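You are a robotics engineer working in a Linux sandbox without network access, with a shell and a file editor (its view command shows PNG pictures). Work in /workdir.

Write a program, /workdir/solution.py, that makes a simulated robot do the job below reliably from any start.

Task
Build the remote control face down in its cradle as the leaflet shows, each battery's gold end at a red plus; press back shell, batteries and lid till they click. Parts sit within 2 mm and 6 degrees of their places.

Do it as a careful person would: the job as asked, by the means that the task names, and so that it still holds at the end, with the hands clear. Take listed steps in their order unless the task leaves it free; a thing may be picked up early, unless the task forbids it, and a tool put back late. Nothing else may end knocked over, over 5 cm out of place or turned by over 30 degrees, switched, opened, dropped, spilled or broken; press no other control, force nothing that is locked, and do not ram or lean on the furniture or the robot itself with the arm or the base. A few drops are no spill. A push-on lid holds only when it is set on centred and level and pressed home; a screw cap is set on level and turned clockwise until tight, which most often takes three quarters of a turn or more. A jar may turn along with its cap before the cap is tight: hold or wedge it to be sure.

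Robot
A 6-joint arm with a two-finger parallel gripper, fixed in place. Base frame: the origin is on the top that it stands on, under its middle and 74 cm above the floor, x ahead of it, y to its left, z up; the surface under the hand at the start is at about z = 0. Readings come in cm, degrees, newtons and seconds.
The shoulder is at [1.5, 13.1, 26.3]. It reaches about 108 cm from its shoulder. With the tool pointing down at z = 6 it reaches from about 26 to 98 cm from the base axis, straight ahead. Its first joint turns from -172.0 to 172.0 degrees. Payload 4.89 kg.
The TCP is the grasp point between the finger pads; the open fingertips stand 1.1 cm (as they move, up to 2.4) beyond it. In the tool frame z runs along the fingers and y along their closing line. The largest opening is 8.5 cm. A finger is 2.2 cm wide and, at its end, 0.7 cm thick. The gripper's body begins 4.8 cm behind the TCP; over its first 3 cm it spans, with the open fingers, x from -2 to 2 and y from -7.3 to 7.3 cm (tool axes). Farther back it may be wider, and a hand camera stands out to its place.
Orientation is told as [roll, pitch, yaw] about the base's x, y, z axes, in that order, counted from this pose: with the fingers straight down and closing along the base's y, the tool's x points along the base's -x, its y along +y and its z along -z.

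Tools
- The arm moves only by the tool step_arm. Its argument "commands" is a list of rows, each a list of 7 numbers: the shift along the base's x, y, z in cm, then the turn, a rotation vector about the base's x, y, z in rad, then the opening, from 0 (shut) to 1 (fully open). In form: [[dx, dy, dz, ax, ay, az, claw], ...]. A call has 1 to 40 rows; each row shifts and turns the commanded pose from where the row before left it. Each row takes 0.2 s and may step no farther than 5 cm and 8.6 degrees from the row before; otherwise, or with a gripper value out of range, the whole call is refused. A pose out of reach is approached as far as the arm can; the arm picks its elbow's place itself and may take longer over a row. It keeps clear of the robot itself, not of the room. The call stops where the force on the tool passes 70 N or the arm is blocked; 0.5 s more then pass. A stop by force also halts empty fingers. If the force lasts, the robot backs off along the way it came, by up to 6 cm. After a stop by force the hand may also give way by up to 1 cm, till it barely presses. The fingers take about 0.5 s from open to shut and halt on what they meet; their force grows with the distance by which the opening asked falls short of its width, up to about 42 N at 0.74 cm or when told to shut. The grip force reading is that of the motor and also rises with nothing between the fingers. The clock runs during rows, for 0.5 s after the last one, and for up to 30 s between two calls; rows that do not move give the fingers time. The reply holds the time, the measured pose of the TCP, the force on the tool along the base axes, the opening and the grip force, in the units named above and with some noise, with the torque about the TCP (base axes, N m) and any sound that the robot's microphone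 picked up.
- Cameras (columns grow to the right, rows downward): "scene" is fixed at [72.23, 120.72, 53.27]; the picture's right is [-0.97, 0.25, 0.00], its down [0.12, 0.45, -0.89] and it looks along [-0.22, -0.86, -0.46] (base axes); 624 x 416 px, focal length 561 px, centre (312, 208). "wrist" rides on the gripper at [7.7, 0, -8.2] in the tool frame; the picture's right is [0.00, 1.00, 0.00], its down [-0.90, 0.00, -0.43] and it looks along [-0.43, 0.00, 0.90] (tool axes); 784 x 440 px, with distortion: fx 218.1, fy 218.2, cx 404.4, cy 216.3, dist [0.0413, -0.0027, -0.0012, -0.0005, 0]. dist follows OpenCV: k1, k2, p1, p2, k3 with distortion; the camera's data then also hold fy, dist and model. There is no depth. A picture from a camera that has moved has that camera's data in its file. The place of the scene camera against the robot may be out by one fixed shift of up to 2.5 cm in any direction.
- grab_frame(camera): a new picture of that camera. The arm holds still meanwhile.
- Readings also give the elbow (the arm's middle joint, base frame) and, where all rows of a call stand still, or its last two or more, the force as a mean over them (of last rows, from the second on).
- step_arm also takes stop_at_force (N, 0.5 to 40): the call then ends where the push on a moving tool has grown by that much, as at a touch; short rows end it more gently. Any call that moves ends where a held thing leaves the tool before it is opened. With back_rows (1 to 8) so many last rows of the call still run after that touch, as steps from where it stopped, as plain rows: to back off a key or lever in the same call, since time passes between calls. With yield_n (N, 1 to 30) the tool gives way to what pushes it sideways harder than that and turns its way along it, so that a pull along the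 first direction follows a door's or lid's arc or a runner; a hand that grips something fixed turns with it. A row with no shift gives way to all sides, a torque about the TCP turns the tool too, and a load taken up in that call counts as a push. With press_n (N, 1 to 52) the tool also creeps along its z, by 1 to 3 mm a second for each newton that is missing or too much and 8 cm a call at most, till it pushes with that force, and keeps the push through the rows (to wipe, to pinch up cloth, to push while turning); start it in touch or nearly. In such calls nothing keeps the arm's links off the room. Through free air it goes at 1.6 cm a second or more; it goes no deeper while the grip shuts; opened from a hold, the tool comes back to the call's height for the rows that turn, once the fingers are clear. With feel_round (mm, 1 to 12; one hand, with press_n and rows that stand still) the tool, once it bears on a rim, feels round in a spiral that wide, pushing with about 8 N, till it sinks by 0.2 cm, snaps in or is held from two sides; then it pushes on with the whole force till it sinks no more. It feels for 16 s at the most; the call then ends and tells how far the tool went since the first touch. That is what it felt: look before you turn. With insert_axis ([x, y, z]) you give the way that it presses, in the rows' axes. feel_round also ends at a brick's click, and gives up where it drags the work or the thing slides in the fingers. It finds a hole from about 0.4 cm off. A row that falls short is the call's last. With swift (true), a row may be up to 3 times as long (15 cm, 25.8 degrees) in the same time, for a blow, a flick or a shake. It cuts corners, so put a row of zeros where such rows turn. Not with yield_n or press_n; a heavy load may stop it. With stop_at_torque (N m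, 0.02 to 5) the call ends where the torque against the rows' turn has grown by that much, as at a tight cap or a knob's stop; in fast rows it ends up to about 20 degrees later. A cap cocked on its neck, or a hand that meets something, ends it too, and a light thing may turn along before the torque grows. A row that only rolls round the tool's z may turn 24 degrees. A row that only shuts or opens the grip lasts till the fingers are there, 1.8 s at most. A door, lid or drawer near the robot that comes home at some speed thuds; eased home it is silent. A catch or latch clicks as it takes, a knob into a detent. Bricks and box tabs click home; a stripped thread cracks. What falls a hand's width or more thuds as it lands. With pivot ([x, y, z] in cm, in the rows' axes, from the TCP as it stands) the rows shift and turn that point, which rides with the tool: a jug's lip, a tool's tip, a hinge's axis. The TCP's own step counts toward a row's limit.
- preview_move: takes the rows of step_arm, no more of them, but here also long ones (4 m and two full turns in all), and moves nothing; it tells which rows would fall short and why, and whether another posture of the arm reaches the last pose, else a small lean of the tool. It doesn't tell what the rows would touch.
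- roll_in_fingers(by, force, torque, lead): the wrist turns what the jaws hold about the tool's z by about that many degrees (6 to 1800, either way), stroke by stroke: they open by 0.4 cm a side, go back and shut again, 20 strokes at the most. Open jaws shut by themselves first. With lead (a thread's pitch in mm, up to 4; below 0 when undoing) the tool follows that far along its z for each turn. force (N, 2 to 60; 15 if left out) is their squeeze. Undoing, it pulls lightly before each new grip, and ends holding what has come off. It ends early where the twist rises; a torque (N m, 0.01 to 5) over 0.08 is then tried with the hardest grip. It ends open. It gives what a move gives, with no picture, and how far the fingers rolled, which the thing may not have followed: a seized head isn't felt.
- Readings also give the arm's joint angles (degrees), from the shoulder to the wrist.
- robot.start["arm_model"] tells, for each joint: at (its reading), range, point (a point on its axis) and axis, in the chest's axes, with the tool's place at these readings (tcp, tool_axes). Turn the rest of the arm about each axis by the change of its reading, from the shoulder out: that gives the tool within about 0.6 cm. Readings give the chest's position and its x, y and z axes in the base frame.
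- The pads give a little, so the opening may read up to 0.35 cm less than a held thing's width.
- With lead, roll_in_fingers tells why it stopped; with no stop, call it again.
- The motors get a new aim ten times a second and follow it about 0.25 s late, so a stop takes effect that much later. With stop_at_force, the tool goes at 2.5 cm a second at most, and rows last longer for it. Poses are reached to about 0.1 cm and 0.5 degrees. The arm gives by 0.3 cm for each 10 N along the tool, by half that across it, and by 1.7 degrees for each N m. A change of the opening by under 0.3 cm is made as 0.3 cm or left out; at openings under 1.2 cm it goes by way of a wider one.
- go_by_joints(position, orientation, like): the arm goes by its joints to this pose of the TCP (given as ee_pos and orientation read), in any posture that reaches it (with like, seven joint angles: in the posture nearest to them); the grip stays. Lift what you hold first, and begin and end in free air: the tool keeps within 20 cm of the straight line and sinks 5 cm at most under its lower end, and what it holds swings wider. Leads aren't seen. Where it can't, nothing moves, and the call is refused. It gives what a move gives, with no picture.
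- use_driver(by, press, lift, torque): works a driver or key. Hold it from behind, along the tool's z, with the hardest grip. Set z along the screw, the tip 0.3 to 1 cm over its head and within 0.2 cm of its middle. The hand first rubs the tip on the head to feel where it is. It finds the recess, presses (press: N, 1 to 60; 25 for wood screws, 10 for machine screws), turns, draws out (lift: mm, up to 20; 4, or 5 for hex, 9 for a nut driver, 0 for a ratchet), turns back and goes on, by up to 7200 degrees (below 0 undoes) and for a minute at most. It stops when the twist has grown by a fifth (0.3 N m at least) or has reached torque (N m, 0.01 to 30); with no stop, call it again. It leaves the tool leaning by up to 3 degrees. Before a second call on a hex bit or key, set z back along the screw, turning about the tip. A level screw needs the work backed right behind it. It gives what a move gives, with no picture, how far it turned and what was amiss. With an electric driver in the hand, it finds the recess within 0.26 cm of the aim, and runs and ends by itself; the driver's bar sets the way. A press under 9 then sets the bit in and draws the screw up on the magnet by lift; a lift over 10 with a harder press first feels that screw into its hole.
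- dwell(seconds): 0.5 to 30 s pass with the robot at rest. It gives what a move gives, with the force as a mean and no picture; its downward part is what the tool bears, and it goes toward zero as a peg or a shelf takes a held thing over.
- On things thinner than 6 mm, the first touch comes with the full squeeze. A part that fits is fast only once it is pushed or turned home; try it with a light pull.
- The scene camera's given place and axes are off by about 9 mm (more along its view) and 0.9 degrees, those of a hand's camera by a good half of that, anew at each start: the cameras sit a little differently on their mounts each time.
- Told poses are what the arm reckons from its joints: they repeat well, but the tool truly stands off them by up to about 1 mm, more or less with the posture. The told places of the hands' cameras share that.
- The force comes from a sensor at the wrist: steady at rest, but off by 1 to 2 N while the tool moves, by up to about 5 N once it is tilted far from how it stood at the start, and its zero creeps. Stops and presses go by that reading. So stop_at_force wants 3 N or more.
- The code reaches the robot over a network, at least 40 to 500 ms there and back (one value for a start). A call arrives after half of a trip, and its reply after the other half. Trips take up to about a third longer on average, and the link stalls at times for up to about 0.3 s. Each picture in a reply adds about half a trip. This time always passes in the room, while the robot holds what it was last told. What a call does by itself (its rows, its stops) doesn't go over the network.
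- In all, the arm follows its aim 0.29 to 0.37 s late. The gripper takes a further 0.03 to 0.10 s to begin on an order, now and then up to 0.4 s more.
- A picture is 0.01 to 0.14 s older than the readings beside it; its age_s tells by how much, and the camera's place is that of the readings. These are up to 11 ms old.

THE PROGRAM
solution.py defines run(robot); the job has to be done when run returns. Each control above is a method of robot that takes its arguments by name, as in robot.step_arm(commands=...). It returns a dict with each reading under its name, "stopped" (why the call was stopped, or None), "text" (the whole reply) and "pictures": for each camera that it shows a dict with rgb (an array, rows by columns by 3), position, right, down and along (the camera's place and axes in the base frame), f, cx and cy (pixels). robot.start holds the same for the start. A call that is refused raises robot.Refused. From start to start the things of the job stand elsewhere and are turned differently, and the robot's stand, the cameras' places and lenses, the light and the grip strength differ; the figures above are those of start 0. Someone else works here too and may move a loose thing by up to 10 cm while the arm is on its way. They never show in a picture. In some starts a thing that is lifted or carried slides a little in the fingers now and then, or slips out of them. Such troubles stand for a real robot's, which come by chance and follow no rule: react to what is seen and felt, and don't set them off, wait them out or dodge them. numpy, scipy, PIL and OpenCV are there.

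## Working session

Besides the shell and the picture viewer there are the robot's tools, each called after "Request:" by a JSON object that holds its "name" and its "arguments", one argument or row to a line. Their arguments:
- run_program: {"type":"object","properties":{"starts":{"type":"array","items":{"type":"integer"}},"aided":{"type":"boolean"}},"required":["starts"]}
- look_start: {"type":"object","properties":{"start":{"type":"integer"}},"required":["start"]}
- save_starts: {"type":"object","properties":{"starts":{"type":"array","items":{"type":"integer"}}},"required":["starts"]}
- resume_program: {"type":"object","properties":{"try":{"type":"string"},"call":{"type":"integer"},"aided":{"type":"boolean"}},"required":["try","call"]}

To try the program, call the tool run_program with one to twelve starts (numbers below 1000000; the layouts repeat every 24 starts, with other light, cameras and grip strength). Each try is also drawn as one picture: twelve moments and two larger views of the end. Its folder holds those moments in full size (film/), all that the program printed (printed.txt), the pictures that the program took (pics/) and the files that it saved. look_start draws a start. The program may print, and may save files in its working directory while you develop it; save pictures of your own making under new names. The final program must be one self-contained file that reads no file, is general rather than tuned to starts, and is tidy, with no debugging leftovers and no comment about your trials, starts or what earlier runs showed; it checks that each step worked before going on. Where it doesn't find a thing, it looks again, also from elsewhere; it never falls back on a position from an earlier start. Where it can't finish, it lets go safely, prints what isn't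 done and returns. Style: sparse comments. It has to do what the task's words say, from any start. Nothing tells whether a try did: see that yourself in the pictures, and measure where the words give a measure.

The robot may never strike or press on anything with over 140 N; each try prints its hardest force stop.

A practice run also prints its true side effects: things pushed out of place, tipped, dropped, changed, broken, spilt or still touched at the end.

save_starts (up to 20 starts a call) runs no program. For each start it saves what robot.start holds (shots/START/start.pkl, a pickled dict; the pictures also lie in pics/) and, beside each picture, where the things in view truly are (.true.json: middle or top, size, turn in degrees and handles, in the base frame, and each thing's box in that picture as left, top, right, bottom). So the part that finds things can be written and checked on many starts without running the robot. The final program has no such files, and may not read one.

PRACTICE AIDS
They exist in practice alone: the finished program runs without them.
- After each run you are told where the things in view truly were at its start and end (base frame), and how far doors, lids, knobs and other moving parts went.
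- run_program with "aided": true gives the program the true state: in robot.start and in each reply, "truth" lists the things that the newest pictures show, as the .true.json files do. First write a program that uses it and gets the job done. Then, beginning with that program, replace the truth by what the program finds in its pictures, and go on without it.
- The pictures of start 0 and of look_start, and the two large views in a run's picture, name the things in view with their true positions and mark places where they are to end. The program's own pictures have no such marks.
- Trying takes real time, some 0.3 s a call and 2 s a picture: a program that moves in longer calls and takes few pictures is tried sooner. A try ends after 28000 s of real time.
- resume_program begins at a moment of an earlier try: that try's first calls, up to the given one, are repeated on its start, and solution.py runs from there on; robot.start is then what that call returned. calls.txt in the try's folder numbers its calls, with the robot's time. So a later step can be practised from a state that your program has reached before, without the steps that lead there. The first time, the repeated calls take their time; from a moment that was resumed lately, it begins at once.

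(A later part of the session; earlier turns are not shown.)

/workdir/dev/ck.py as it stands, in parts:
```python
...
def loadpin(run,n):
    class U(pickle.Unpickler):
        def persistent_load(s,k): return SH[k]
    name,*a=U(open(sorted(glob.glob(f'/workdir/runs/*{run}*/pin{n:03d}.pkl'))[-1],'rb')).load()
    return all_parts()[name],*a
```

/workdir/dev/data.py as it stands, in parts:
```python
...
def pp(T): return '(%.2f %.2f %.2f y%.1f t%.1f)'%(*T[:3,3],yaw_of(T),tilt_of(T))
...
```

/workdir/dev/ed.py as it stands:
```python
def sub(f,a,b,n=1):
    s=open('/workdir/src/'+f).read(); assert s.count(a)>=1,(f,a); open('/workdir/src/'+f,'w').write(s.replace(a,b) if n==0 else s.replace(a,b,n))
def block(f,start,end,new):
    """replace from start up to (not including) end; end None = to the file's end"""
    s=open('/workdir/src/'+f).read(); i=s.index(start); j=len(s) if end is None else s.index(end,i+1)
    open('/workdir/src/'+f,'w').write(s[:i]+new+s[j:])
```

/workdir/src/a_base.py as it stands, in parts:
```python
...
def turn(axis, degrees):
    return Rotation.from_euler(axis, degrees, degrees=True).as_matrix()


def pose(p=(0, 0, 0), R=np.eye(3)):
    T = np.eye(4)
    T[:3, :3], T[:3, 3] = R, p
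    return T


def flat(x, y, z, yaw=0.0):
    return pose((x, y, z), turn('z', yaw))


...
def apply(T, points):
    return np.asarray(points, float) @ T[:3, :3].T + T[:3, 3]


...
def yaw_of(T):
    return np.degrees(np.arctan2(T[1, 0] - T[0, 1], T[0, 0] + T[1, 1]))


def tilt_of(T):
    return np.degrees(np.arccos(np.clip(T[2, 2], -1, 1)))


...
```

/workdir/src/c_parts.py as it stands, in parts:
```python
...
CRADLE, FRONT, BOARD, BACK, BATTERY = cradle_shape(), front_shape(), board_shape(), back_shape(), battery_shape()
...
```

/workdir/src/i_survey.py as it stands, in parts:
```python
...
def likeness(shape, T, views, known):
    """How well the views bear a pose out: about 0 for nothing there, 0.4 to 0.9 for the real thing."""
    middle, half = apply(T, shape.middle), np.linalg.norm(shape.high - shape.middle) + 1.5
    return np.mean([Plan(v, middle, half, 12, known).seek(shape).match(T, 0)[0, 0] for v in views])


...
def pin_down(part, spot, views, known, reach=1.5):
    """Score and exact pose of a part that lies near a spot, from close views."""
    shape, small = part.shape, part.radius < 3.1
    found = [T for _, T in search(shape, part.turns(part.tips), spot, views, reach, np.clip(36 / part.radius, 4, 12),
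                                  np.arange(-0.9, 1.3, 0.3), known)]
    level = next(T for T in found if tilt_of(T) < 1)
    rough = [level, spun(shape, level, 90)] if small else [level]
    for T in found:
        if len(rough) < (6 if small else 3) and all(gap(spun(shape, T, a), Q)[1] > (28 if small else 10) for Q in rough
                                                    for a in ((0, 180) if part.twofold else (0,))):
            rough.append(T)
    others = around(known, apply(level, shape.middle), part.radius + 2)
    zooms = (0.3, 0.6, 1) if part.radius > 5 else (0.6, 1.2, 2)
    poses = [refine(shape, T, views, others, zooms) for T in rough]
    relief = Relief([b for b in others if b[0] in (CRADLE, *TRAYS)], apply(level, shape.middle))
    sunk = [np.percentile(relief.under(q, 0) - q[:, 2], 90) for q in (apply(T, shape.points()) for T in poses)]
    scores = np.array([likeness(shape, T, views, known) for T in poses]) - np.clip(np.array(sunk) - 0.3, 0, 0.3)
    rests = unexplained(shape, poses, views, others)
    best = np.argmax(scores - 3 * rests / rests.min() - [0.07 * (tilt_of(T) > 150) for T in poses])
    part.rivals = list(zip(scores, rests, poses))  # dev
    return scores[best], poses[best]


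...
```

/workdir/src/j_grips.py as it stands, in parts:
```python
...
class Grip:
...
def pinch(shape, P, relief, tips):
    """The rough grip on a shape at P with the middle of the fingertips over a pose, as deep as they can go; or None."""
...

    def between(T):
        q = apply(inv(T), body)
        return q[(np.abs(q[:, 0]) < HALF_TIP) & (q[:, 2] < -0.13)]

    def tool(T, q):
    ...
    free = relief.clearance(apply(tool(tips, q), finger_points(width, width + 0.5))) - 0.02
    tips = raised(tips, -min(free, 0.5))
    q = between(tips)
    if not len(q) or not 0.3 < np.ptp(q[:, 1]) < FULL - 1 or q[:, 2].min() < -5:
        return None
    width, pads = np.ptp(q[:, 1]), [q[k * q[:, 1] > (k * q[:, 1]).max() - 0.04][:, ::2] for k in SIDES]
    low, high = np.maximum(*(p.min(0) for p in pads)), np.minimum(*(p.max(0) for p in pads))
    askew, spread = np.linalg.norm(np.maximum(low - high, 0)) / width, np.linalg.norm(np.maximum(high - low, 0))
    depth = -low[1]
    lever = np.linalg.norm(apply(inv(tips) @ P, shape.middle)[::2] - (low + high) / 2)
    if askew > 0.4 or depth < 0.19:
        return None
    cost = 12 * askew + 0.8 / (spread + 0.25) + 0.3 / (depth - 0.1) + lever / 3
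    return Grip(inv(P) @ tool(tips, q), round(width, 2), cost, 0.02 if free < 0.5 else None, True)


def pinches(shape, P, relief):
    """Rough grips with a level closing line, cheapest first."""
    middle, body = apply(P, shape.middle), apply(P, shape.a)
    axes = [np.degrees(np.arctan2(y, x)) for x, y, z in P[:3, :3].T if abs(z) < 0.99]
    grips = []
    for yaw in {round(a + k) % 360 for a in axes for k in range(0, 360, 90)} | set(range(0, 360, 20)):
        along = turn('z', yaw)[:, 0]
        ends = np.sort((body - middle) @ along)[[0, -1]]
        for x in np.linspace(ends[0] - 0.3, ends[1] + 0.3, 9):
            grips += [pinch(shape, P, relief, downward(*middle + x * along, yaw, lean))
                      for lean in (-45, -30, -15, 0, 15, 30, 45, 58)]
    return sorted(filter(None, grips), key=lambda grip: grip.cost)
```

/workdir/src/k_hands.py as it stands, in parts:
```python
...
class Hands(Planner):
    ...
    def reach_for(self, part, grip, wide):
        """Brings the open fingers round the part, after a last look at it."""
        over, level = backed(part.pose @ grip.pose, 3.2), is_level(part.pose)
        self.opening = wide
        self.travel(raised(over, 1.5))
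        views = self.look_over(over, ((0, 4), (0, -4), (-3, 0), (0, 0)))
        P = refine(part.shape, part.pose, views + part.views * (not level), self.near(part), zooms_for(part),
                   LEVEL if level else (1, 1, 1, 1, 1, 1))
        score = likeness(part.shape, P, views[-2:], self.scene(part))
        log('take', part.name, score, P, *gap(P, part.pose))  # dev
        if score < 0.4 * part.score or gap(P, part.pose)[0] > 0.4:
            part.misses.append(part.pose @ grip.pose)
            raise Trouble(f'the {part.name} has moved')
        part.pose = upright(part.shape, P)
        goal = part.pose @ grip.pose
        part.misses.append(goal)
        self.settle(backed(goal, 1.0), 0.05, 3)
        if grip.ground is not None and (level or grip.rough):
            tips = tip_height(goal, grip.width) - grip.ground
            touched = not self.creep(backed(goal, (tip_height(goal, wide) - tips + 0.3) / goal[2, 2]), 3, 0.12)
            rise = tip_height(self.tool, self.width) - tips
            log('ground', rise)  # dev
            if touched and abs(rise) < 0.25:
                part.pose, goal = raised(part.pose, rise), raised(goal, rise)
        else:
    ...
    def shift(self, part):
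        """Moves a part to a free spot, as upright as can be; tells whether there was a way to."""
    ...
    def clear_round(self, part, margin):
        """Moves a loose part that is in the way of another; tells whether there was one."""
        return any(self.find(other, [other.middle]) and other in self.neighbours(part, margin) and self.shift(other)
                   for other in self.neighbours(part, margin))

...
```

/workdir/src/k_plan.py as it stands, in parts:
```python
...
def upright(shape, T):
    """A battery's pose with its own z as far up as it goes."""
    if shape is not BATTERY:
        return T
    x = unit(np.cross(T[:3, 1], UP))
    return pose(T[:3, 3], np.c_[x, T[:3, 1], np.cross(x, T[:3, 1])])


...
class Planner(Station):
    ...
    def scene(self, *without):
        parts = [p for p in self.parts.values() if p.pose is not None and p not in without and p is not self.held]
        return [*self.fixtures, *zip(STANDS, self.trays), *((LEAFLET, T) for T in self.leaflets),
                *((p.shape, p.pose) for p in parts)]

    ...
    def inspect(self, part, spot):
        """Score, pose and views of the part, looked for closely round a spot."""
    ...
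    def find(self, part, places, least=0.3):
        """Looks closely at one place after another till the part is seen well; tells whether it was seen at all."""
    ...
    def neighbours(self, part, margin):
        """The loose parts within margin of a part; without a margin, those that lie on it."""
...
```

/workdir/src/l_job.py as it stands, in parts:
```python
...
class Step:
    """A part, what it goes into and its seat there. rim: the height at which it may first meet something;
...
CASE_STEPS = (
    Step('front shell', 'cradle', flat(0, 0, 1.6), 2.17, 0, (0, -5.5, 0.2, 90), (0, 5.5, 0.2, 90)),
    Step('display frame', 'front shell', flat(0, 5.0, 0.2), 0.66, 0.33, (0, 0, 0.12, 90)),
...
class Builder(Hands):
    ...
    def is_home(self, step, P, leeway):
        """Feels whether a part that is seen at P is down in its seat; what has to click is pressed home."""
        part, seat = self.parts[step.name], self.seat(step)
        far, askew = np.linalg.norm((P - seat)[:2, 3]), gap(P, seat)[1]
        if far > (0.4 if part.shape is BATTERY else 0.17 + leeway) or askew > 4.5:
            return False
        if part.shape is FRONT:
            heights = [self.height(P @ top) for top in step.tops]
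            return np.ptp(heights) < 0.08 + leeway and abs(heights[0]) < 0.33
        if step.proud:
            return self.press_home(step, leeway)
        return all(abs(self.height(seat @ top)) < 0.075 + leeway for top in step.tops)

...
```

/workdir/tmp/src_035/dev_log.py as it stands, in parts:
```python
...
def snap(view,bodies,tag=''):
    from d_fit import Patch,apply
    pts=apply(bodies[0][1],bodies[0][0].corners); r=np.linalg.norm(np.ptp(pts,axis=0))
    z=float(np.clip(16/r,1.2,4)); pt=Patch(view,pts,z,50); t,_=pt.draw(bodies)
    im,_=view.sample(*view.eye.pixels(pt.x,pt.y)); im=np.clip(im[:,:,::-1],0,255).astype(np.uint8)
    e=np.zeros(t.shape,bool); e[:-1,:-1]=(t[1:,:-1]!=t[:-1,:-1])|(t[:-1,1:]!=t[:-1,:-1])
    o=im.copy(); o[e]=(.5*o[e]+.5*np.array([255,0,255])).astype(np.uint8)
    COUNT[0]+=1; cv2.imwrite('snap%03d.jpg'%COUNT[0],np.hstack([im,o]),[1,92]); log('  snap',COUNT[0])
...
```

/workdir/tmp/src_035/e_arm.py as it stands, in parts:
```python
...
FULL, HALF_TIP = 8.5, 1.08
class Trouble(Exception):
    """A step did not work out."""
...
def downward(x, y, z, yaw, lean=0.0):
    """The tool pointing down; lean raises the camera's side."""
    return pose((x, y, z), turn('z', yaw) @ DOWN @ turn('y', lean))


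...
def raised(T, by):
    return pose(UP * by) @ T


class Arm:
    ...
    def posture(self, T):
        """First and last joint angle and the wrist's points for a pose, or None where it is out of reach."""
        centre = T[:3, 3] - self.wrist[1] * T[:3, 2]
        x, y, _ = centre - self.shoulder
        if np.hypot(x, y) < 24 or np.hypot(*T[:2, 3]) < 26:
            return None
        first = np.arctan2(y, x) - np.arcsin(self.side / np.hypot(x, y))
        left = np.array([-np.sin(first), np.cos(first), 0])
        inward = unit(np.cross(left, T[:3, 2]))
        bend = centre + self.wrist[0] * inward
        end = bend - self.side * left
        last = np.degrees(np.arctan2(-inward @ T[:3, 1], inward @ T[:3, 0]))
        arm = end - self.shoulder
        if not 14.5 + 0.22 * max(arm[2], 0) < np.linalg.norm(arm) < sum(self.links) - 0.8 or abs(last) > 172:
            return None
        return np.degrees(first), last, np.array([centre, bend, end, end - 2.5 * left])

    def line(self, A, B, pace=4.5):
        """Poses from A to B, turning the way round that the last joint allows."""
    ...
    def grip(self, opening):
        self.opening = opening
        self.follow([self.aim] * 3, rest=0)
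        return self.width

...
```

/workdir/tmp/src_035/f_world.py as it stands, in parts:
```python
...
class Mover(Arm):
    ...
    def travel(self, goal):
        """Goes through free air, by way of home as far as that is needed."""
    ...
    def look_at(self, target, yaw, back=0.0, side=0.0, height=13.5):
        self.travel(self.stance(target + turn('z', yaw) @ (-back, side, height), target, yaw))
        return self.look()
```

```bash
cd /workdir; export OMP_NUM_THREADS=1 OPENBLAS_NUM_THREADS=1; PYTHONPATH=dev python3 - <<'E'
from ed import *
sub('e_arm.py',"""        arm = end - self.shoulder
        if not 14.5 + 0.22 * max(arm[2], 0) < np.linalg.norm(arm) < sum(self.links) - 0.8 or abs(last) > 172:
            return None
""","""        arm = end - self.shoulder
        above = max(arm[2], 0)
        cramped = np.linalg.norm((*arm[:2], above)) < 15.3 + 2.5 * (T[:3, 2] @ left) ** 2 + 0.17 * above
        if cramped or np.linalg.norm(arm) > sum(self.links) - 0.8 or abs(last) > 172:
            return None
""")
sub('k_hands.py',"""        self.opening = wide
        self.travel(raised(over, 1.5))
""","""        self.opening = wide
        part.misses.append(part.pose @ grip.pose)
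        self.travel(raised(over, 1.5))
""")
sub('k_hands.py',"""            part.misses.append(part.pose @ grip.pose)
            raise Trouble(f'the {part.name} has moved')""","""            raise Trouble(f'the {part.name} has moved')""")
sub('k_hands.py',"""        part.misses.append(goal)
""","")
sub('l_job.py',"""Step('front shell', 'cradle', flat(0, 0, 1.6), 2.17, 0, (0, -5.5, 0.2, 90), (0, 5.5, 0.2, 90)),""",
"""Step('front shell', 'cradle', flat(0, 0, 1.6), 2.17, 0, (-1.1, -5.5, 0.2, 0), (1.1, -5.5, 0.2, 0), (0, 5.5, 0.2, 90)),""")
sub('l_job.py',"""        if far > (0.4 if part.shape is BATTERY else 0.17 + leeway) or askew > 4.5:""","""        if far > (0.45 if part.shape in (FRONT, BATTERY) else 0.17 + leeway) or askew > 4.5:""")
sub('l_job.py',"""np.ptp(heights) < 0.08 + leeway and abs(heights[0]) < 0.33""","""np.ptp(heights) < 0.09 + leeway and abs(np.mean(heights)) < 0.33 + leeway""")
sub('i_survey.py',"""    scores = np.array([likeness(shape, T, views, known) for T in poses]) - np.clip(np.array(sunk) - 0.3, 0, 0.3)
""","""    scores = np.array([likeness(shape, T, views, known) - 0.07 * (tilt_of(T) > 150) for T in poses])
    scores -= np.clip(np.array(sunk) - 0.3, 0, 0.3)
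""")
sub('i_survey.py',"""np.argmax(scores - 3 * rests / rests.min() - [0.07 * (tilt_of(T) > 150) for T in poses])""","""np.argmax(scores - 3 * rests / rests.min())""")
sub('j_grips.py',"""    def between(T):
        q = apply(inv(T), body)
        return q[(np.abs(q[:, 0]) < HALF_TIP) & (q[:, 2] < -0.13)]
""","""    def between(T, half=HALF_TIP):
        q = apply(inv(T), body)
        return q[(np.abs(q[:, 0]) < half) & (q[:, 2] < -0.13)]
""")
sub('j_grips.py',"""    depth = -low[1]
""","""    depth, wedge = -low[1], np.ptp(between(tips, HALF_TIP + 0.3)[:, 1]) - width
""")
sub('j_grips.py',"""    if askew > 0.4 or depth < 0.19:
        return None
    cost = 12 * askew + 0.8""","""    if askew > 0.4 or depth < 0.19 or wedge > 0.2:
        return None
    cost = 12 * askew + 15 * wedge + 0.8""")
sub('j_grips.py',"""    \"\"\"Rough grips with a level closing line, cheapest first.\"\"\"""","""    \"\"\"Rough grips, cheapest first. A slight roll of the hand lengthens its reach.\"\"\"""")
sub('j_grips.py',"""    grips = []
    for yaw in {round(a + k) % 360 for a in axes for k in range(0, 360, 90)} | set(range(0, 360, 20)):
""","""    square, grips = {round(a + k) % 360 for a in axes for k in range(0, 360, 90)}, []
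    for yaw in square | set(range(0, 360, 20)):
""")
sub('j_grips.py',"""                      for lean in (-45, -30, -15, 0, 15, 30, 45, 58)]
""","""                      for lean in (-45, -30, -15, 0, 15, 30, 45, 58)]
            grips += [pinch(shape, P, relief, downward(*middle + x * along, yaw) @ pose(R=turn('x', roll)))
                      for roll in (-9, -5, 5, 9) if yaw in square]
""")
sub('k_hands.py',"""        return any(self.find(other, [other.middle]) and other in self.neighbours(part, margin) and self.shift(other)
                   for other in self.neighbours(part, margin))""","""        return any(self.find(other, [other.middle]) and other in self.neighbours(part, margin)
                   and not self.neighbours(other, 0) and self.shift(other) for other in self.neighbours(part, margin))""")
E
sed -n 1,60p src/c_parts.py; cat dev/t_plan.py
```

```text
from b_shape import *  # dev


# ---------------------------------------------------------------- the things of the job
# Each stands on z = 0 the way up that it is built in, with y towards the remote's display end.

PITCH = np.array([1.767, 1.955])
CAP, FLANGE, PAD = 0.48, 0.55, 0.8
BAY = -4.477
SIDES = (-1, 1)
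ALONG_Y = pose(R=turn('x', -90))


def cradle_shape():
    s = Shape().box(8.25, 19.35, 0, 0, 0, 1.2, 'slate')
    s.mark(np.array([(-0.4, -1.11), (0.4, -1.11), (0.4, -0.13), (1.12, -0.13), (0, 1.1), (-1.12, -0.13),
                     (-0.4, -0.13)]), 1.2, 'yellow')
    for k in SIDES:
        s.box(5.35, 4.87, 0, k * 5.52, 1.2, 1.6, 'slate').box(3.18, 0.84, 0, k * 8.55, 1.2, 2.17, 'slate', 0.24)
        for j in SIDES:
            s.box(0.8, 2.0, j * 3.18, k * 6.1, 1.2, 2.17, 'slate', 0.24)
            s.prism(disc(0.33, j * 3.19, k * 8.79), 1.2, 1.32, 'steel')
    return s.done()


def front_shape():
    outer, inner = rect(5.46, 16.2, r=0.8), rect(5.06, 15.8, r=0.6)
    holes = [rect(1.43, 1.33, *(PITCH * (i, j))) for i in (-1, 0, 1) for j in (-1, 0, 1)]
    s = Shape().prism(outer, 0, 0.2, 'white', holes + [rect(3.6, 3.2, 0, 5.0)])
    s.prism(np.vstack([[(-1.14, 8.1)], np.roll(outer, 5, 0), [(1.14, 8.1), (1.14, 7.9)], np.roll(inner, 5, 0)[::-1],
                       [(-1.14, 7.9)]]), 0.2, 0.94, 'white')
    for k in SIDES:
        s.prism(disc(0.28, k * 1.8, -3.25), 0.2, 0.65, 'white')
        s.prism(disc(0.16, k * 1.8, -3.25), 0.65, 1.25, 'white', top=disc(0.1, k * 1.8, -3.25))
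        s.box(0.27, 2.37, k * 2.366, 5.0, 0.2, 0.52, 'white', 0.08)
        s.box(0.79, 0.34, k * 1.91, 7.23, 0.2, 0.63, 'white', 0.08)
        s.box(0.32, 0.3, k * 1.325, 7.477, 0.2, 0.64, 'white', 0.08)
    return s.box(4.0, 0.06, 0, 2.92, 0.2, 0.3, 'white').done()


def keys_shape(spots, outline, paint):
    s = Shape().prism(np.array(outline), CAP, FLANGE, paint)
    for x, y in PITCH * spots:
        s.prism(rect(1.08, 1.0, x, y), 0, 0.1, paint, top=rect(1.28, 1.2, x, y)).box(1.28, 1.2, x, y, 0.1, CAP, paint)
        s.box(1.05, 1.22, x, y, FLANGE, PAD, paint).mark(disc(0.245, x, y), PAD, 'black')
    return s.done()


def board_shape():
    s = Shape().prism(rect(4.59, 10.85, r=0.15), 0, 0.13, 'green', [disc(0.21, k * 1.8, -5.04) for k in SIDES])
    s.prism(disc(0.59, 0, -0.39), 0.13, 1.06, 'black').box(1.4, 1.4, 0, 1.81, 0.13, 0.29, 'black')
    s.prism(disc(0.25, -1.5, -2.59), 0.13, 0.85, 'navy')
    return s.prism(disc(0.25, 0, -0.38), 4.68, 5.54, 'grey', T=ALONG_Y).done()


def back_shape():
    outer = rect(5.48, 16.18, r=0.78)
    s = Shape().prism(outer, 1.42, 1.6, 'white', [rect(3.17, 5.52, 0, BAY)])
    s.prism(outer, 0.36, 1.42, 'white', [rect(2.55, 4.86, 0, BAY)]).prism(outer, 0.25, 0.36, 'white')
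    s.prism(rect(4.96, 15.7, r=0.55), 0, 0.25, 'white').box(0.25, 3.4, 0, BAY, 0.36, 0.85, 'white')
"""offline: which route each part takes in each layout"""
from data import *
import os; os.chdir('/workdir/tmp')
from l_job import *
import sys
class Fake:
    def __init__(s,S): s.start=pickle.load(open(f'/workdir/shots/{S%24}/start.pkl','rb'))
def world(S):
    st=pickle.load(open(sorted(glob.glob(f'/workdir/runs/*_start{S}/station.pkl'))[-1],'rb'))
    b=Builder(Fake(S)); b.cradle,b.trays,b.leaflets=st['cradle'],st['trays'],st['leaflets']; b.home=apply(b.cradle,(0,-10,32))
    for n,P in pickle.load(open(f'/workdir/tmp/sight{S}.pkl','rb')).items(): b.parts[n].pose=P
    for n,r in pickle.load(open(f'/workdir/tmp/pin{S}.pkl','rb')).items():
        p=b.parts[n]; T=upright(p.shape,r[0])
        if tilt_of(T)<(1.2 if p.radius>5 else 5.5): T=pose(apply(T,p.shape.middle))@flat(0,0,0,yaw_of(T))@pose(-p.shape.middle)
        p.pose=T
    return b
STEPS=(*CASE_STEPS,battery_step('first battery',-1,-1),battery_step('second battery',1,1),LID_STEP)
if __name__=='__main__':
  for S in map(int,sys.argv[1:]):
    b=world(S); out=[]; t0=time.time()
    for step in STEPS:
        p=b.parts[step.name]
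        if p.pose is None: out.append(step.name+' lost')
        elif not b.choose(p,b.seat(step),p.twofold):
            pl=b.choose_shift(p); t1=time.time(); dr=None if pl else b.choose_drag(p)
            if dr: out.append('DRAG %s %s %.0fs'%(pp(dr[0]),np.round(dr[1],1),time.time()-t1))
            out.append('%s t%.0f r%.0f %s'%(step.name,tilt_of(p.pose),np.hypot(*p.pose[:2,3]),'NONE' if not pl else 'shift(w%.1f lean%.0f->t%.0f)'%(pl[0].width,180-tilt_of(p.pose@pl[0].pose),tilt_of(pl[2]@inv(pl[0].pose)))))
        elif tilt_of(p.pose)>1: out.append('%s t%.0f direct'%(step.name,tilt_of(p.pose)))
        p.pose=b.seat(step); p.seated=True
    print('L%d'%(S%24),' | '.join(out),flush=True)
```

```bash
cd /workdir; export OMP_NUM_THREADS=1 OPENBLAS_NUM_THREADS=1; PYTHONPATH=dev python3 - <<'E'
from ed import *
sub('l_job.py',"""(-1.1, -5.5, 0.2, 0), (1.1, -5.5, 0.2, 0), (0, 5.5, 0.2, 90)),""","""(-1.5, -5.5, 0.2, 90), (1.5, -5.5, 0.2, 90), (0, 5.5, 0.2, 90)),""")
E
(cd dev; python3 t_plan.py $(seq 24 35) > ../tmp/p1.txt 2>&1 & python3 t_plan.py $(seq 36 47) > ../tmp/p2.txt 2>&1; wait); cat tmp/p1.txt tmp/p2.txt
```

```text
L0 power key t0 r100 shift(w1.4 lean15->t0) | first battery t8 direct | battery lid t179 r45 shift(w3.1 lean45->t75)
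L1 front shell t9 direct | display frame t179 r77 shift(w4.0 lean45->t74) | key mat t13 r33 shift(w5.6 lean0->t3) | second battery t0 r34 shift(w1.0 lean0->t0) | battery lid t180 r37 shift(w5.4 lean45->t75)
L2 front shell t7 direct | display t7 direct | rocker t17 r62 shift(w1.5 lean5->t1) | second battery t0 r33 shift(w1.0 lean5->t5)
L3 front shell t29 r92 shift(w4.8 lean9->t20) | back shell t2 direct
L4 front shell t4 direct | display frame t178 r85 shift(w4.4 lean45->t73) | power key t44 r81 shift(w1.5 lean9->t24)
L5 front shell t3 direct | battery lid t180 r50 shift(w3.1 lean45->t75)
L6 display frame t178 r83 shift(w4.4 lean45->t73) | battery lid t180 r45 shift(w3.1 lean45->t75)
L7 display frame t179 r78 shift(w4.0 lean45->t75)
L8 infrared window t39 r32 shift(w2.7 lean15->t22) | first battery t0 r28 shift(w1.0 lean15->t0) | battery lid t180 r41 shift(w3.1 lean45->t75)
L9 front shell t7 direct | display frame t179 r81 shift(w4.0 lean45->t75) | infrared window t0 r34 shift(w0.8 lean15->t0)
L10 display frame t180 r77 shift(w4.0 lean45->t75)
L11 rocker t179 r76 shift(w3.7 lean45->t74) | first battery t0 r29 shift(w1.0 lean15->t0)
L12 display frame t179 r80 shift(w4.4 lean45->t74) | power key t0 r54 shift(w1.7 lean15->t0) | key mat t0 r48 shift(w3.4 lean15->t0) | first battery t0 r31 shift(w1.0 lean9->t9)
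L13 front shell t5 direct | display frame t180 r79 shift(w4.0 lean45->t75) | rocker t52 r83 shift(w3.7 lean15->t7) | battery lid t180 r51 shift(w3.1 lean45->t75)
L14 front shell t4 direct | key mat t12 direct | infrared window t0 r33 shift(w0.8 lean0->t0)
L15 key mat t175 r56 shift(w3.8 lean58->t72)
L16 rocker t0 r100 shift(w1.4 lean15->t0) | second battery t0 r50 shift(w1.0 lean9->t9) | battery lid t180 r52 shift(w3.1 lean45->t75)
L17 infrared window t0 r73 shift(w0.8 lean0->t0) | battery lid t180 r48 shift(w3.1 lean45->t75)
L18 front shell t6 direct | infrared window t89 r34 shift(w2.8 lean45->t27) | battery lid t180 r35 shift(w5.4 lean45->t75)
L19 front shell t1 direct | rocker t80 r55 shift(w3.7 lean15->t16) | first battery t0 r31 shift(w1.0 lean15->t0) | second battery t0 r31 shift(w1.0 lean9->t9)
L20 front shell t8 direct | key mat t0 r33 shift(w5.6 lean15->t0) | second battery t16 r32 shift(w1.0 lean15->t6) | battery lid t180 r42 shift(w3.1 lean45->t75)
L21 front shell t6 direct | rocker t0 r99 shift(w3.7 lean15->t0) | infrared window t0 r33 shift(w0.8 lean0->t0) | second battery t13 direct | battery lid t180 r45 shift(w3.1 lean45->t75)
L22 front shell t0 r100 shift(w5.5 lean9->t9) | first battery t0 r29 shift(w4.4 lean15->t15) | battery lid t180 r48 shift(w3.1 lean45->t75)
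L23 display frame t180 r86 shift(w4.0 lean45->t75) | key mat t10 r47 shift(w5.6 lean9->t1)
```

```bash
cd /workdir; export OMP_NUM_THREADS=1 OPENBLAS_NUM_THREADS=1; PYTHONPATH=dev python3 - <<'E'
from ed import *
sub('j_grips.py',"""    cost = 12 * askew + 15 * wedge + 0.8 / (spread + 0.25) + 0.3 / (depth - 0.1) + lever / 3""",
"""    cost = 12 * askew + 15 * wedge + 0.8 / (spread + 0.25) + 0.3 / (depth - 0.1) + lever / 3 + 8 * abs(tips[2, 1])""")
E
cat dev/t_pin.py; ls -la tmp/pin2[4-6].pkl src/i_survey.py
```

```text
from data import *
from i_survey import *
import sys
TN={'filter':'clogged filter','rocker':'temperature rocker','first battery':'black battery','second battery':'black battery'}
only=sys.argv[1].split(',')
for S in map(int,sys.argv[2:]):
    eye,V,T,st=loadall(S); base=st['fixtures']+[(LEAFLET,L) for L in st['leaflets']]; out=[]; t0=time.time()
    parts=all_parts(); res={}
    for n,P in pickle.load(open(f'/workdir/tmp/sight{S}.pkl','rb')).items(): parts[n].pose=P
    for n,p in parts.items():
        if n=='filter' or p.pose is None or (only!=['all'] and not any(o in n for o in only)): continue
        t=min([t for t in T if t['name']==TN.get(n,n)],key=lambda t:np.linalg.norm(p.middle-t['centre']))
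        vs=[v for v in V if v.tag==t['name'] and np.linalg.norm(v.target-t['centre'])<1][:3]
        if not vs: out.append(n+' noviews'); continue
        known=base+[(q.shape,q.pose) for q in parts.values() if q is not p and q.pose is not None and not (n=='front shell' and q.name=='back shell')]
        sc,P=pin_down(p,p.middle,vs,known,8 if 'shell' in n else 1.5); p.pose=P; res[n]=(P,sc,p.rivals,t)
        d=p.middle-t['centre']; bat='ttery' in n and 'lid' not in n
        dy=0 if bat else wrap(yaw_of(P)-t['yaw']); dt=0 if bat else tilt_of(P)-t['tilt']
        if p.twofold: dy=wrap(2*dy)/2
        bad=np.abs(d).max()>.22 or (abs(dy)>2.5 and t['tilt']<20) or abs(dt)>3 or sc<.3
        if bad: out.append('%s %.2f d%s y%.0f t%.0f/%d'%(n,sc,np.round(d,1),dy,tilt_of(P),t['tilt']))
    if only==['all']: pickle.dump(res,open(f'/workdir/tmp/pin{S}.pkl','wb'))
    print(S,' | '.join(out).replace('0.','.'),'%.0fs'%(time.time()-t0),flush=True)
-rw-r--r-- 1 agent agent  6985 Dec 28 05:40 src/i_survey.py
-rw-r--r-- 1 agent agent 13600 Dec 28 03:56 tmp/pin24.pkl
-rw-r--r-- 1 agent agent 13600 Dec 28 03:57 tmp/pin25.pkl
-rw-r--r-- 1 agent agent 13600 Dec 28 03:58 tmp/pin26.pkl
```

```bash
cd /workdir/dev; export OMP_NUM_THREADS=1 OPENBLAS_NUM_THREADS=1; (python3 t_pin.py all $(seq 24 35) > ../tmp/p1.txt 2>&1 & python3 t_pin.py all $(seq 36 47) > ../tmp/p2.txt 2>&1; wait); cat ../tmp/p1.txt ../tmp/p2.txt
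```

```text
Still running in the background as job /tmp/bash_jobs.1000/c19e0411d575 (pid 8716).
```

```bash
cd /workdir; cat tmp/p1.txt tmp/p2.txt; cat src/g_find.py | sed -n 1,140p
```

```text
24  57s
25  58s
26 rocker .60 d[-.   .  -.2] y-1 t17/18 58s
27 display frame .65 d[-.1  .  -.2] y1 t0/0 | power key .83 d[-.   .1 -.2] y1 t0/0 59s
28  58s
29  58s
30 infrared window .70 d[ .2  .  -. ] y-0 t2/0 | first battery .71 d[ .3 -.  -.2] y0 t40/0 | second battery .66 d[ .2 -.  -.1] y0 t17/124 53s
31 second battery .23 d[ .1 -.   .2] y0 t72/35 54s
32 infrared window -.24 d[-1.7 -1.6 -.3] y57 t39/0 57s
33  58s
34 infrared window .74 d[-.1 -.1 -. ] y0 t4/0 73s
35  59s
36 rocker .68 d[-.  -.2 -.1] y-0 t0/0 58s
37  57s
38 battery lid .87 d[-.1 -.   .2] y-0 t1/0 57s
39 key mat -.49 d[-.9  1.6 -.2] y172 t175/0 57s
40  59s
41 back shell .85 d[ 4.3 -3.4 -. ] y0 t0/0 58s
42  56s
43  54s
44 front shell .66 d[ .  -.  -.2] y0 t8/8 56s
45 back shell .72 d[-.  -.2 -. ] y-0 t0/0 56s
46  74s
47  59s
from f_world import *  # dev


# ---------------------------------------------------------------- finding shapes in pictures

# Log brightness, red - blue and green - magenta against the table top, then the spreads of brightness and of hue.
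PAINTS = {
    'table': (0, 0, 0, 0.45, 0.06), 'wood': (0.15, 0.93, 0.05, 0.45, 0.1), 'slate': (-0.35, 0.15, 0.01, 0.4, 0.05),
    'white': (0.55, 0.31, 0, 0.35, 0.05), 'grey': (0.3, 0.2, 0, 0.3, 0.05), 'black': (-1.2, 0.28, 0, 0.5, 0.12),
    'navy': (-0.5, -0.29, 0.03, 0.4, 0.1), 'orange': (-0.1, 1.65, -0.05, 0.4, 0.2), 'green': (-0.55, 0, 0.66, 0.4, 0.14),
    'ruby': (-1.3, 0.95, -0.38, 0.5, 0.22), 'pink': (0.1, 0.85, -0.36, 0.3, 0.1), 'gold': (-0.3, 1.6, 0.4, 0.6, 0.22),
    'yellow': (0.35, 1.8, 0.55, 0.3, 0.22), 'red': (-0.1, 1.1, -0.38, 0.5, 0.25), 'steel': (0.2, 0.3, 0, 0.6, 0.07),
    'sage': (0.15, 0.31, 0.1, 0.35, 0.05)}
GROUNDS = ('table', 'wood', 'slate', 'white', 'black')
OPPONENT = np.float32([[1 / 3, 1 / 3, 1 / 3], [1, 0, -1], [-0.5, 1, -0.5]])


def tints(image):
    return cv2.transform(np.log(np.maximum(image, 0) + 6), OPPONENT)


def table_tint(view):
    """The blue of the table top as this camera shows it."""
    t = tints(blur(view.rgb.astype(np.float32), 1.5))[:240:3, ::3].reshape(-1, 3)
    t = t[t[:, 0] > np.median(t[:, 0]) - 0.7]
    blue = np.percentile(t[:, 1], 6)
    for _ in range(4):
        tint = np.median(t[np.abs(t[:, 1] - blue) < 0.09], 0)
        blue = tint[1]
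    return tint


def misfit(tint, paint):
    *mean, bright, hue = PAINTS[paint]
    d = (tint - np.float32(mean)) / np.float32([bright, hue, 0.7 * hue])
    return 3 * np.log1p(total(d * d) / 5) + np.float32(np.log(bright * hue * hue))


def edges(tint):
    """Edge directions as doubled-angle vectors, near unit length where the edge is clear."""
    tint = blur(tint * np.float32([1, 0.6, 0.6]), 0.8)
    gx, gy = (cv2.Sobel(tint, -1, *d, scale=0.125) for d in ((1, 0), (0, 1)))
    xx, yy = total(gx * gx), total(gy * gy)
    return np.dstack([xx - yy, 2 * total(gx * gy)]) / (xx + yy + 0.03 ** 2)[..., None]


class Plan:
    """A view redrawn from straight above, on a level grid round a point."""

    def __init__(self, view, spot, half, scale, known=()):
        self.spot, self.scale, self.n = spot, scale, int(half * scale)
        offset = view.lens[:3, 3] - spot
        self.back = inv(pose(view.lens[:3, 3], np.diag([1.0, -1, -1])))
        self.f, self.centre = scale * offset[2], self.n + scale * offset[:2] * (1, -1)
        self.drift = -scale * offset[:2] * (1, -1) / offset[2]
        steps = np.arange(-self.n, self.n + 1) / scale
        self.points = spot + np.dstack([*np.meshgrid(steps, -steps), np.zeros((len(steps),) * 2)])
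        detail = view.eye.f[0] / np.linalg.norm(offset) / scale
        image, self.valid = view.sample(*view.project(self.points), max(0.6, 0.45 * detail))
        self.tone, _ = render([(s, self.back @ T) for s, T in known], self.f, self.centre, self.valid.shape)
        self.known = np.array(['table'] + [p for s, _ in known for p in s.paints])
        self.valid &= view.clear_of_hand(self.points) & ~self.expects('print')
        self.tint = tints(image) - view.eye.table
        self.edges = edges(self.tint) * cv2.erode(self.valid.astype(np.uint8), np.ones((5, 5)))[..., None]
        self.grounds = {p: misfit(self.tint, p) for p in GROUNDS}
        if known:
            for p in set(self.known[np.unique(self.tone)]) - {'white', 'black', 'print'} | set(GROUNDS[:3]):
                self.grounds[p] = misfit(self.tint, p) + (3 if p in GROUNDS else 30) * ~self.expects(p)

    def expects(self, paint):
        return cv2.dilate((self.known == paint)[self.tone].astype(np.uint8), np.ones((5, 5))) > 0

    def odds(self, paint):
        """From -1 to 1, how much more a pixel looks like the paint than like a background."""
        rival = np.min([m for p, m in self.grounds.items() if p != paint], 0)
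        odds = np.tanh(0.4 * (rival - misfit(self.tint, paint))) * self.valid
        if paint == 'ruby':
            odds = np.maximum(odds, 0.7 * self.odds('white'))  # it glares
        return np.where(self.expects(paint), np.minimum(odds, 0), odds).astype(np.float32)

    def seek(self, shape):
        self.shape, self.paints = shape, sorted(set(shape.paints) - {'steel'})
        odds = [self.odds(p) for p in self.paints]
        self.cues = [*odds, np.maximum(odds[self.paints.index(shape.lead)], 0), *cv2.split(self.edges)]
        self.index = np.array([-1] + [self.paints.index(p) if p != 'steel' else -1 for p in shape.paints])
        return self

    def match(self, T, reach):
        """The shape's score for shifts from T of up to reach pixels."""
        shape, P = self.shape, self.back @ T
        q = apply(P, shape.corners)
        q = self.f * q[:, :2] / q[:, 2:] + self.centre
        low = np.floor(q.min(0)).astype(int) - 5
        w, h = np.ceil(q.max(0)).astype(int) + 6 - low
        tone, near = render([(shape, P)], self.f, self.centre - low, (w, h))
        inside = tone > 0
        look = np.float32([(0, 0, 0)] + [PAINTS[p][:3] for p in shape.paints])
        look[shape.tones + 1, 0] += 0.35 * (shape.normal @ T[2, :3] - 1)
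        tint = look[tone]
        tint[inside, 0] -= np.minimum(0.6 * (1 / near[inside] - 1 / near.max()), 0.3)
        outline = edges(tint)
        masks = [(self.index[tone] == i).astype(np.float32) for i in range(len(self.paints))]
        shares = [m.sum() ** 0.5 for m in masks]
        grown = cv2.dilate(inside.astype(np.float32), None)
        hull = cv2.fillConvexPoly(0 * grown, cv2.convexHull(cv2.findNonZero(grown)), 1)
        ring, holes = cv2.dilate(hull, np.ones((7, 7))) - hull, hull - grown
        stencil = [m / max(s * sum(shares), 1) for m, s in zip(masks, shares)] \
            + [-0.7 * ring / ring.sum() - 0.5 * holes / (holes.sum() + 0.03 * hull.sum())] \
            + list(cv2.split(outline / (outline ** 2).sum()))
        score = 0
        for cue, weights in zip(self.cues, stencil):
            window = cv2.warpAffine(cue, np.float32([[1, 0, reach - low[0]], [0, 1, reach - low[1]]]),
                                    (w + 2 * reach, h + 2 * reach), flags=cv2.INTER_NEAREST)
            score = score + cv2.matchTemplate(window, weights, cv2.TM_CCORR)
        return score / 2


def spots(shape, views, height, size, scale, half, known=()):
    """Places where the views show a blot of the shape's leading paint, best first."""
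    found = []
    for view in views:
        plan = Plan(view, np.r_[(view.lens[:3, 3] + 0.3 * half * view.lens[:3, 2])[:2], height], half, scale, known)
        odds = np.maximum(plan.odds(shape.lead), 0)
        blot = blur(odds, size * scale) - blur(odds + 0.3 * ~plan.valid.astype(bool), 2.2 * size * scale).astype(np.float32)
        peaks = (blot >= cv2.dilate(blot, np.ones((2 * int(1.5 * size * scale) + 1,) * 2))) & (blot > 0.02)
        found += zip(blot[peaks], plan.points[peaks])
    kept = []
    for _, p in sorted(found, key=lambda f: -f[0]):
        if all(np.linalg.norm(p - q) > 2 * size + 1 for q in kept):
            kept.append(p)
    return kept


def search(shape, turns, spot, views, reach, scale, rises=(0,), known=()):
    """For each orientation, the best pose near spot and its score; best first."""
    half = reach + np.linalg.norm(shape.high - shape.middle) + 2
    plans = [Plan(view, spot, half, scale, known).seek(shape) for view in views]
    n, found = int(reach * scale), []
    shifts = np.round([[p.drift * dz for p in plans] for dz in rises]).astype(int)
    extra = int(np.abs(shifts).max())
```

```bash
cd /workdir; export OMP_NUM_THREADS=1 OPENBLAS_NUM_THREADS=1; cat > tmp/rp.py <<'E'
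import sys; sys.path[:0]=['/workdir/src','/workdir/dev']
import os; os.chdir('/workdir/tmp')
from ck import *
from data import pp
import i_survey,time
a=loadpin(sys.argv[1],int(sys.argv[2])); t=time.time()
sc,T=i_survey.pin_down(*a); print(sc,pp(T),time.time()-t)
for s,r,T in a[0].rivals: print('%.2f %.3f'%(s,r),pp(T))
E
python3 tmp/rp.py 042_start61 13; grep -n "rocker" runs/042_start61/log.txt | head; dev/P 042_start61:13
```

```text
0.4207070767879486 (79.94 22.47 0.87 y135.6 t140.9) 2.4926676750183105
0.18 0.422 (79.94 22.50 0.57 y-46.3 t24.3)
-0.38 0.564 (80.10 22.91 0.92 y48.0 t15.2)
0.42 0.430 (79.94 22.47 0.87 y135.6 t140.9)
0.57 0.458 (79.59 22.84 0.39 y-45.3 t51.5)
0.34 0.454 (79.87 22.50 1.15 y129.2 t157.7)
0.34 0.510 (79.46 23.09 1.23 y-55.2 t103.0)
1:stock [[filter .62] [circuit b .97] [battery l .98] [front she .76] [back shel .81] [display .88] [display f .46] [key mat .49] [rocker .47] [power key .73] [infrared  .65] [first bat .54] [second ba .46]]
44:== checkpoint rocker call 194
45:inspect rocker .42 (79.94 22.47 .87 y135.6 t140.9)
48:inspect rocker .42 (79.93 22.46 .87 y140.7 t141.9)
51:take rocker .36 (79.95 22.48 .86 y134.5 t143.8) .02 2.86
53:!TROUBLE the fingers do not get round the rocker
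54:inspect rocker .46 (79.92 22.49 .91 y132.9 t143.3)
57:take rocker -.17 (79.94 22.49 .84 y-46.5 t144.2) .07 .90
58:!TROUBLE the rocker has moved
59:inspect rocker .44 (79.95 22.51 .87 y134.8 t143.4)
```

View /workdir/tmp/s.png

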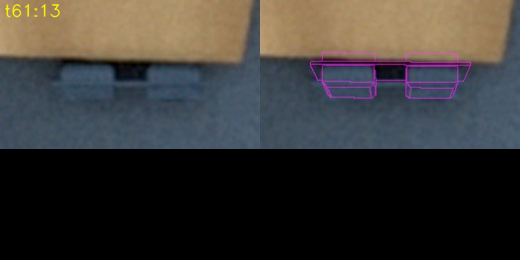

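```bash
cd /workdir; export OMP_NUM_THREADS=1 OPENBLAS_NUM_THREADS=1; PYTHONPATH=dev python3 - <<'E'
from ed import *
block('k_plan.py',"    def inspect(self","    def search_near",'''    def inspect(self, part, spot):
        """Score, pose and views of the part, looked for closely round a spot; what lies oddly is viewed from all sides."""
        known = self.scene(part, *[self.parts['back shell']] * (part.shape is FRONT))
        height, views = 15 if part.radius > 5 else 12.5, []
        for stances in (((90, 2.5, -5.5), (90, 9, 0), (90, 2.5, 5.5)), ((180, 9, 0), (270, 7, 0), (0, 9, 0))):
            for yaw, back, side in stances:
                with suppress(Trouble):
                    views.append(self.look_at(spot, yaw_of(self.cradle) + yaw, back, side, height))
            if not views:
                raise Trouble('no place to look from')
            score, T = pin_down(part, spot, views, known, 8 if part.radius > 7 else part.doubt)
            log('inspect', part.name, score, T)  # dev
            snap(views[1], [(part.shape, T)])  # dev
            if score < 0.15 or tilt_of(upright(part.shape, T)) < 20 and not part.misses:
                break
        return score, T, views

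''')
E
dev/R 042_start61 'rocker' 'rocker'
```

```text
== checkpoint rocker call 194
```

Request:
{"name": "resume_program", "arguments": {
  "try": "042_start61",
  "call": 194,
  "aided": true
}}

```text
start 61: the program ran to its end; ended at 437 s after 78 calls; force stops 0; side effects: none; picture: runs/045_start61/film.png
truly, at the start (base frame, cm): front shell middle [60.0, 25.2, 2.1], turned 39.0 degrees; display frame middle [75.2, 25.5, 1.7], turned -140.0 degrees; display middle [70.1, 31.0, 1.7], turned -135.0 degrees; key mat middle [38.9, 25.4, 0.4], turned 172.0 degrees; temperature rocker middle [79.8, 22.7, 0.7], turned 135.0 degrees; power key middle [61.8, 41.3, 0.4], turned 31.0 degrees; infrared window middle [42.4, 0.0, 1.4], turned -79.0 degrees; circuit board middle [55.3, 2.8, 2.1], turned -135.0 degrees; back shell middle [75.9, 46.0, 0.8], turned 10.0 degrees; black battery middle [34.1, 15.8, 0.5], turned 141.0 degrees; black battery middle [44.7, -15.3, 0.5], turned -75.0 degrees; battery lid middle [50.4, -6.5, 1.7], turned -133.0 degrees; remote control leaflet middle [73.1, -7.5, 13.3], turned -134.0 degrees; parts board middle [49.6, 1.2, 0.8], turned -133.0 degrees; clogged filter middle [29.3, -8.8, 0.8], turned -45.0 degrees; parts board middle [67.7, 26.0, 0.8], turned -137.0 degrees
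truly, at the end (base frame, cm): front shell middle [55.8, 16.3, 2.2], turned -135.0 degrees; display frame middle [59.4, 12.8, 2.0], turned -135.0 degrees; display middle [59.4, 12.8, 2.1], turned -134.0 degrees; key mat middle [38.9, 25.4, 0.4], turned 172.0 degrees; temperature rocker middle [57.7, 16.9, 1.8], turned 46.0 degrees; power key middle [61.8, 41.3, 0.4], turned 31.0 degrees; infrared window middle [42.4, 0.0, 1.4], turned -79.0 degrees; circuit board middle [55.3, 2.8, 2.1], turned -135.0 degrees; back shell middle [75.9, 46.0, 0.8], turned 10.0 degrees; black battery middle [34.1, 15.8, 0.5], turned 141.0 degrees; black battery middle [44.7, -15.3, 0.5], turned -75.0 degrees; battery lid middle [50.4, -6.5, 1.7], turned -133.0 degrees; parts board middle [67.7, 26.0, 0.8], turned -137.0 degrees; parts board middle [49.6, 1.2, 0.8], turned -133.0 degrees; remote control leaflet middle [73.1, -7.5, 13.3], turned -134.0 degrees; clogged filter middle [29.3, -8.8, 0.8], turned -45.0 degrees
```

```bash
cd /workdir; dev/L | cut -c1-200; dev/R 042_start70 'front shell' 'front shell'
```

```text
== checkpoint rocker call 194
inspect rocker .46 (79.93 22.49 .95 y139.8 t141.2) # 1
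inspect rocker .59 (79.58 22.84 .40 y-45.2 t51.2) # 2
shift 3.06 [(80.47 21.96 2.32 y180.0 t180.0) (50.01 37.21 2.30 y36.7 t130.0) (49.48 36.82 .11 y-143.7 t1.2)]
take rocker .54 (79.58 22.84 .41 y-45.1 t50.2) .01 1.02
ground -.01
at grip [-.01 -.01 -.01] None
gripped 3.65 3.71 6.80 [.20 .30 .10]
inspect rocker .70 (49.48 36.86 -.06 y36.5 t0.5) # 3
take rocker .58 (49.50 36.86 -.06 y-143.4 t0.0) .02 .01
ground .00
at grip [-.02 -.01 .01] None
gripped 3.65 3.70 7.60 [-.20 -.70 .40]
hold .25 [.00 .00 -.15] [-.07 -.02 .00] 3.65 7.80 # 4 # 5
put (-.02 -.01 .88 y-.1 t0.2) .88 [-.50 .30 -.40]
sighted .58 (.01 .00 .00 y0.7 t0.0) # 6
touch .01
== checkpoint front_shell call 27
```

Request:
{"name": "resume_program", "arguments": {
  "try": "042_start70",
  "call": 27,
  "aided": true
}}

```text
start 70: the program ran to its end; ended at 248 s after 102 calls; force stops 0; side effects: none; picture: runs/046_start70/film.png
truly, at the start (base frame, cm): front shell middle [88.6, 45.3, 2.2], turned 41.0 degrees; display frame middle [79.0, 26.6, 1.7], turned -132.0 degrees; display middle [73.2, 31.4, 1.7], turned -127.0 degrees; key mat middle [45.9, 33.5, 0.4], turned -3.0 degrees; temperature rocker middle [61.6, 53.4, 0.4], turned 71.0 degrees; power key middle [61.1, 6.6, 0.4], turned -46.0 degrees; infrared window middle [41.8, -7.1, 1.4], turned -67.0 degrees; circuit board middle [52.7, 2.0, 2.1], turned -137.0 degrees; back shell middle [90.9, 37.9, 0.8], turned -1.0 degrees; black battery middle [44.3, -0.9, 1.5], turned -135.0 degrees; black battery middle [25.9, 13.2, 0.5], turned 61.0 degrees; battery lid middle [47.6, -7.2, 1.7], turned -135.0 degrees; parts board middle [47.0, 0.4, 0.8], turned -135.0 degrees; parts board middle [71.5, 26.1, 0.8],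 turned -129.0 degrees; remote control leaflet middle [75.6, -1.9, 13.3], turned -134.0 degrees
truly, at the end (base frame, cm): front shell middle [55.8, 16.3, 2.2], turned -135.0 degrees; display frame middle [79.0, 26.6, 1.7], turned -132.0 degrees; display middle [73.2, 31.4, 1.7], turned -127.0 degrees; key mat middle [45.9, 33.5, 0.4], turned -3.0 degrees; temperature rocker middle [61.6, 53.4, 0.4], turned 71.0 degrees; power key middle [61.1, 6.6, 0.4], turned -46.0 degrees; infrared window middle [41.8, -7.1, 1.4], turned -67.0 degrees; circuit board middle [52.7, 2.0, 2.1], turned -137.0 degrees; back shell middle [90.9, 37.9, 0.8], turned -1.0 degrees; black battery middle [44.3, -0.9, 1.5], turned -135.0 degrees; black battery middle [25.9, 13.2, 0.5], turned 61.0 degrees; battery lid middle [47.6, -7.2, 1.7], turned -135.0 degrees; parts board middle [47.0, 0.4, 0.8], turned -135.0 degrees; remote control leaflet middle [75.6, -1.9, 13.3], turned -134.0 degrees; parts board middle [71.5, 26.1, 0.8], turned -129.0 degrees; clogged filter middle [29.3, -8.8, 0.8], turned -45.0 degrees
```

```bash
cd /workdir; dev/L | cut -c1-200
```

```text
== checkpoint front_shell call 27
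inspect front shell .66 (88.63 45.18 1.56 y41.0 t0.5) # 1
shift 3.16 [(88.51 45.07 3.09 y131.0 t171.0) (47.38 47.45 2.09 y0.0 t180.0) (47.43 47.39 .55 y135.1 t9.0)]
take front shell .66 (88.62 45.19 1.55 y40.9 t0.0) .01 .11
at grip [.08 .01 -.03] None
gripped 5.57 5.54 17.80 [-.60 -.10 .20]
inspect front shell .94 (47.44 47.47 -.06 y135.1 t0.9) # 2
take front shell .90 (47.46 47.48 -.05 y135.1 t0.0) .03 .07
at grip [.00 -.01 .03] None
gripped 5.48 5.46 18.40 [-.20 .30 .20]
hold .65 [.00 -.05 -.18] [-.02 .00 .00] 5.48 18.50 # 3 # 4
put (.00 .00 -.06 y-.1 t0.0) -.10 [-.20 -.20 1.30]
sighted .80 (.04 -.02 .00 y0.1 t0.0) # 5
touch .02
touch .01
touch .03
touch .00
gauge 10 .00 [.01 -.05 -.09 -.26 .02 -.19] (.00 .00 1.60 y0.3 t0.0)
```

```bash
cd /workdir; dev/R
```

```text
(no output)
```

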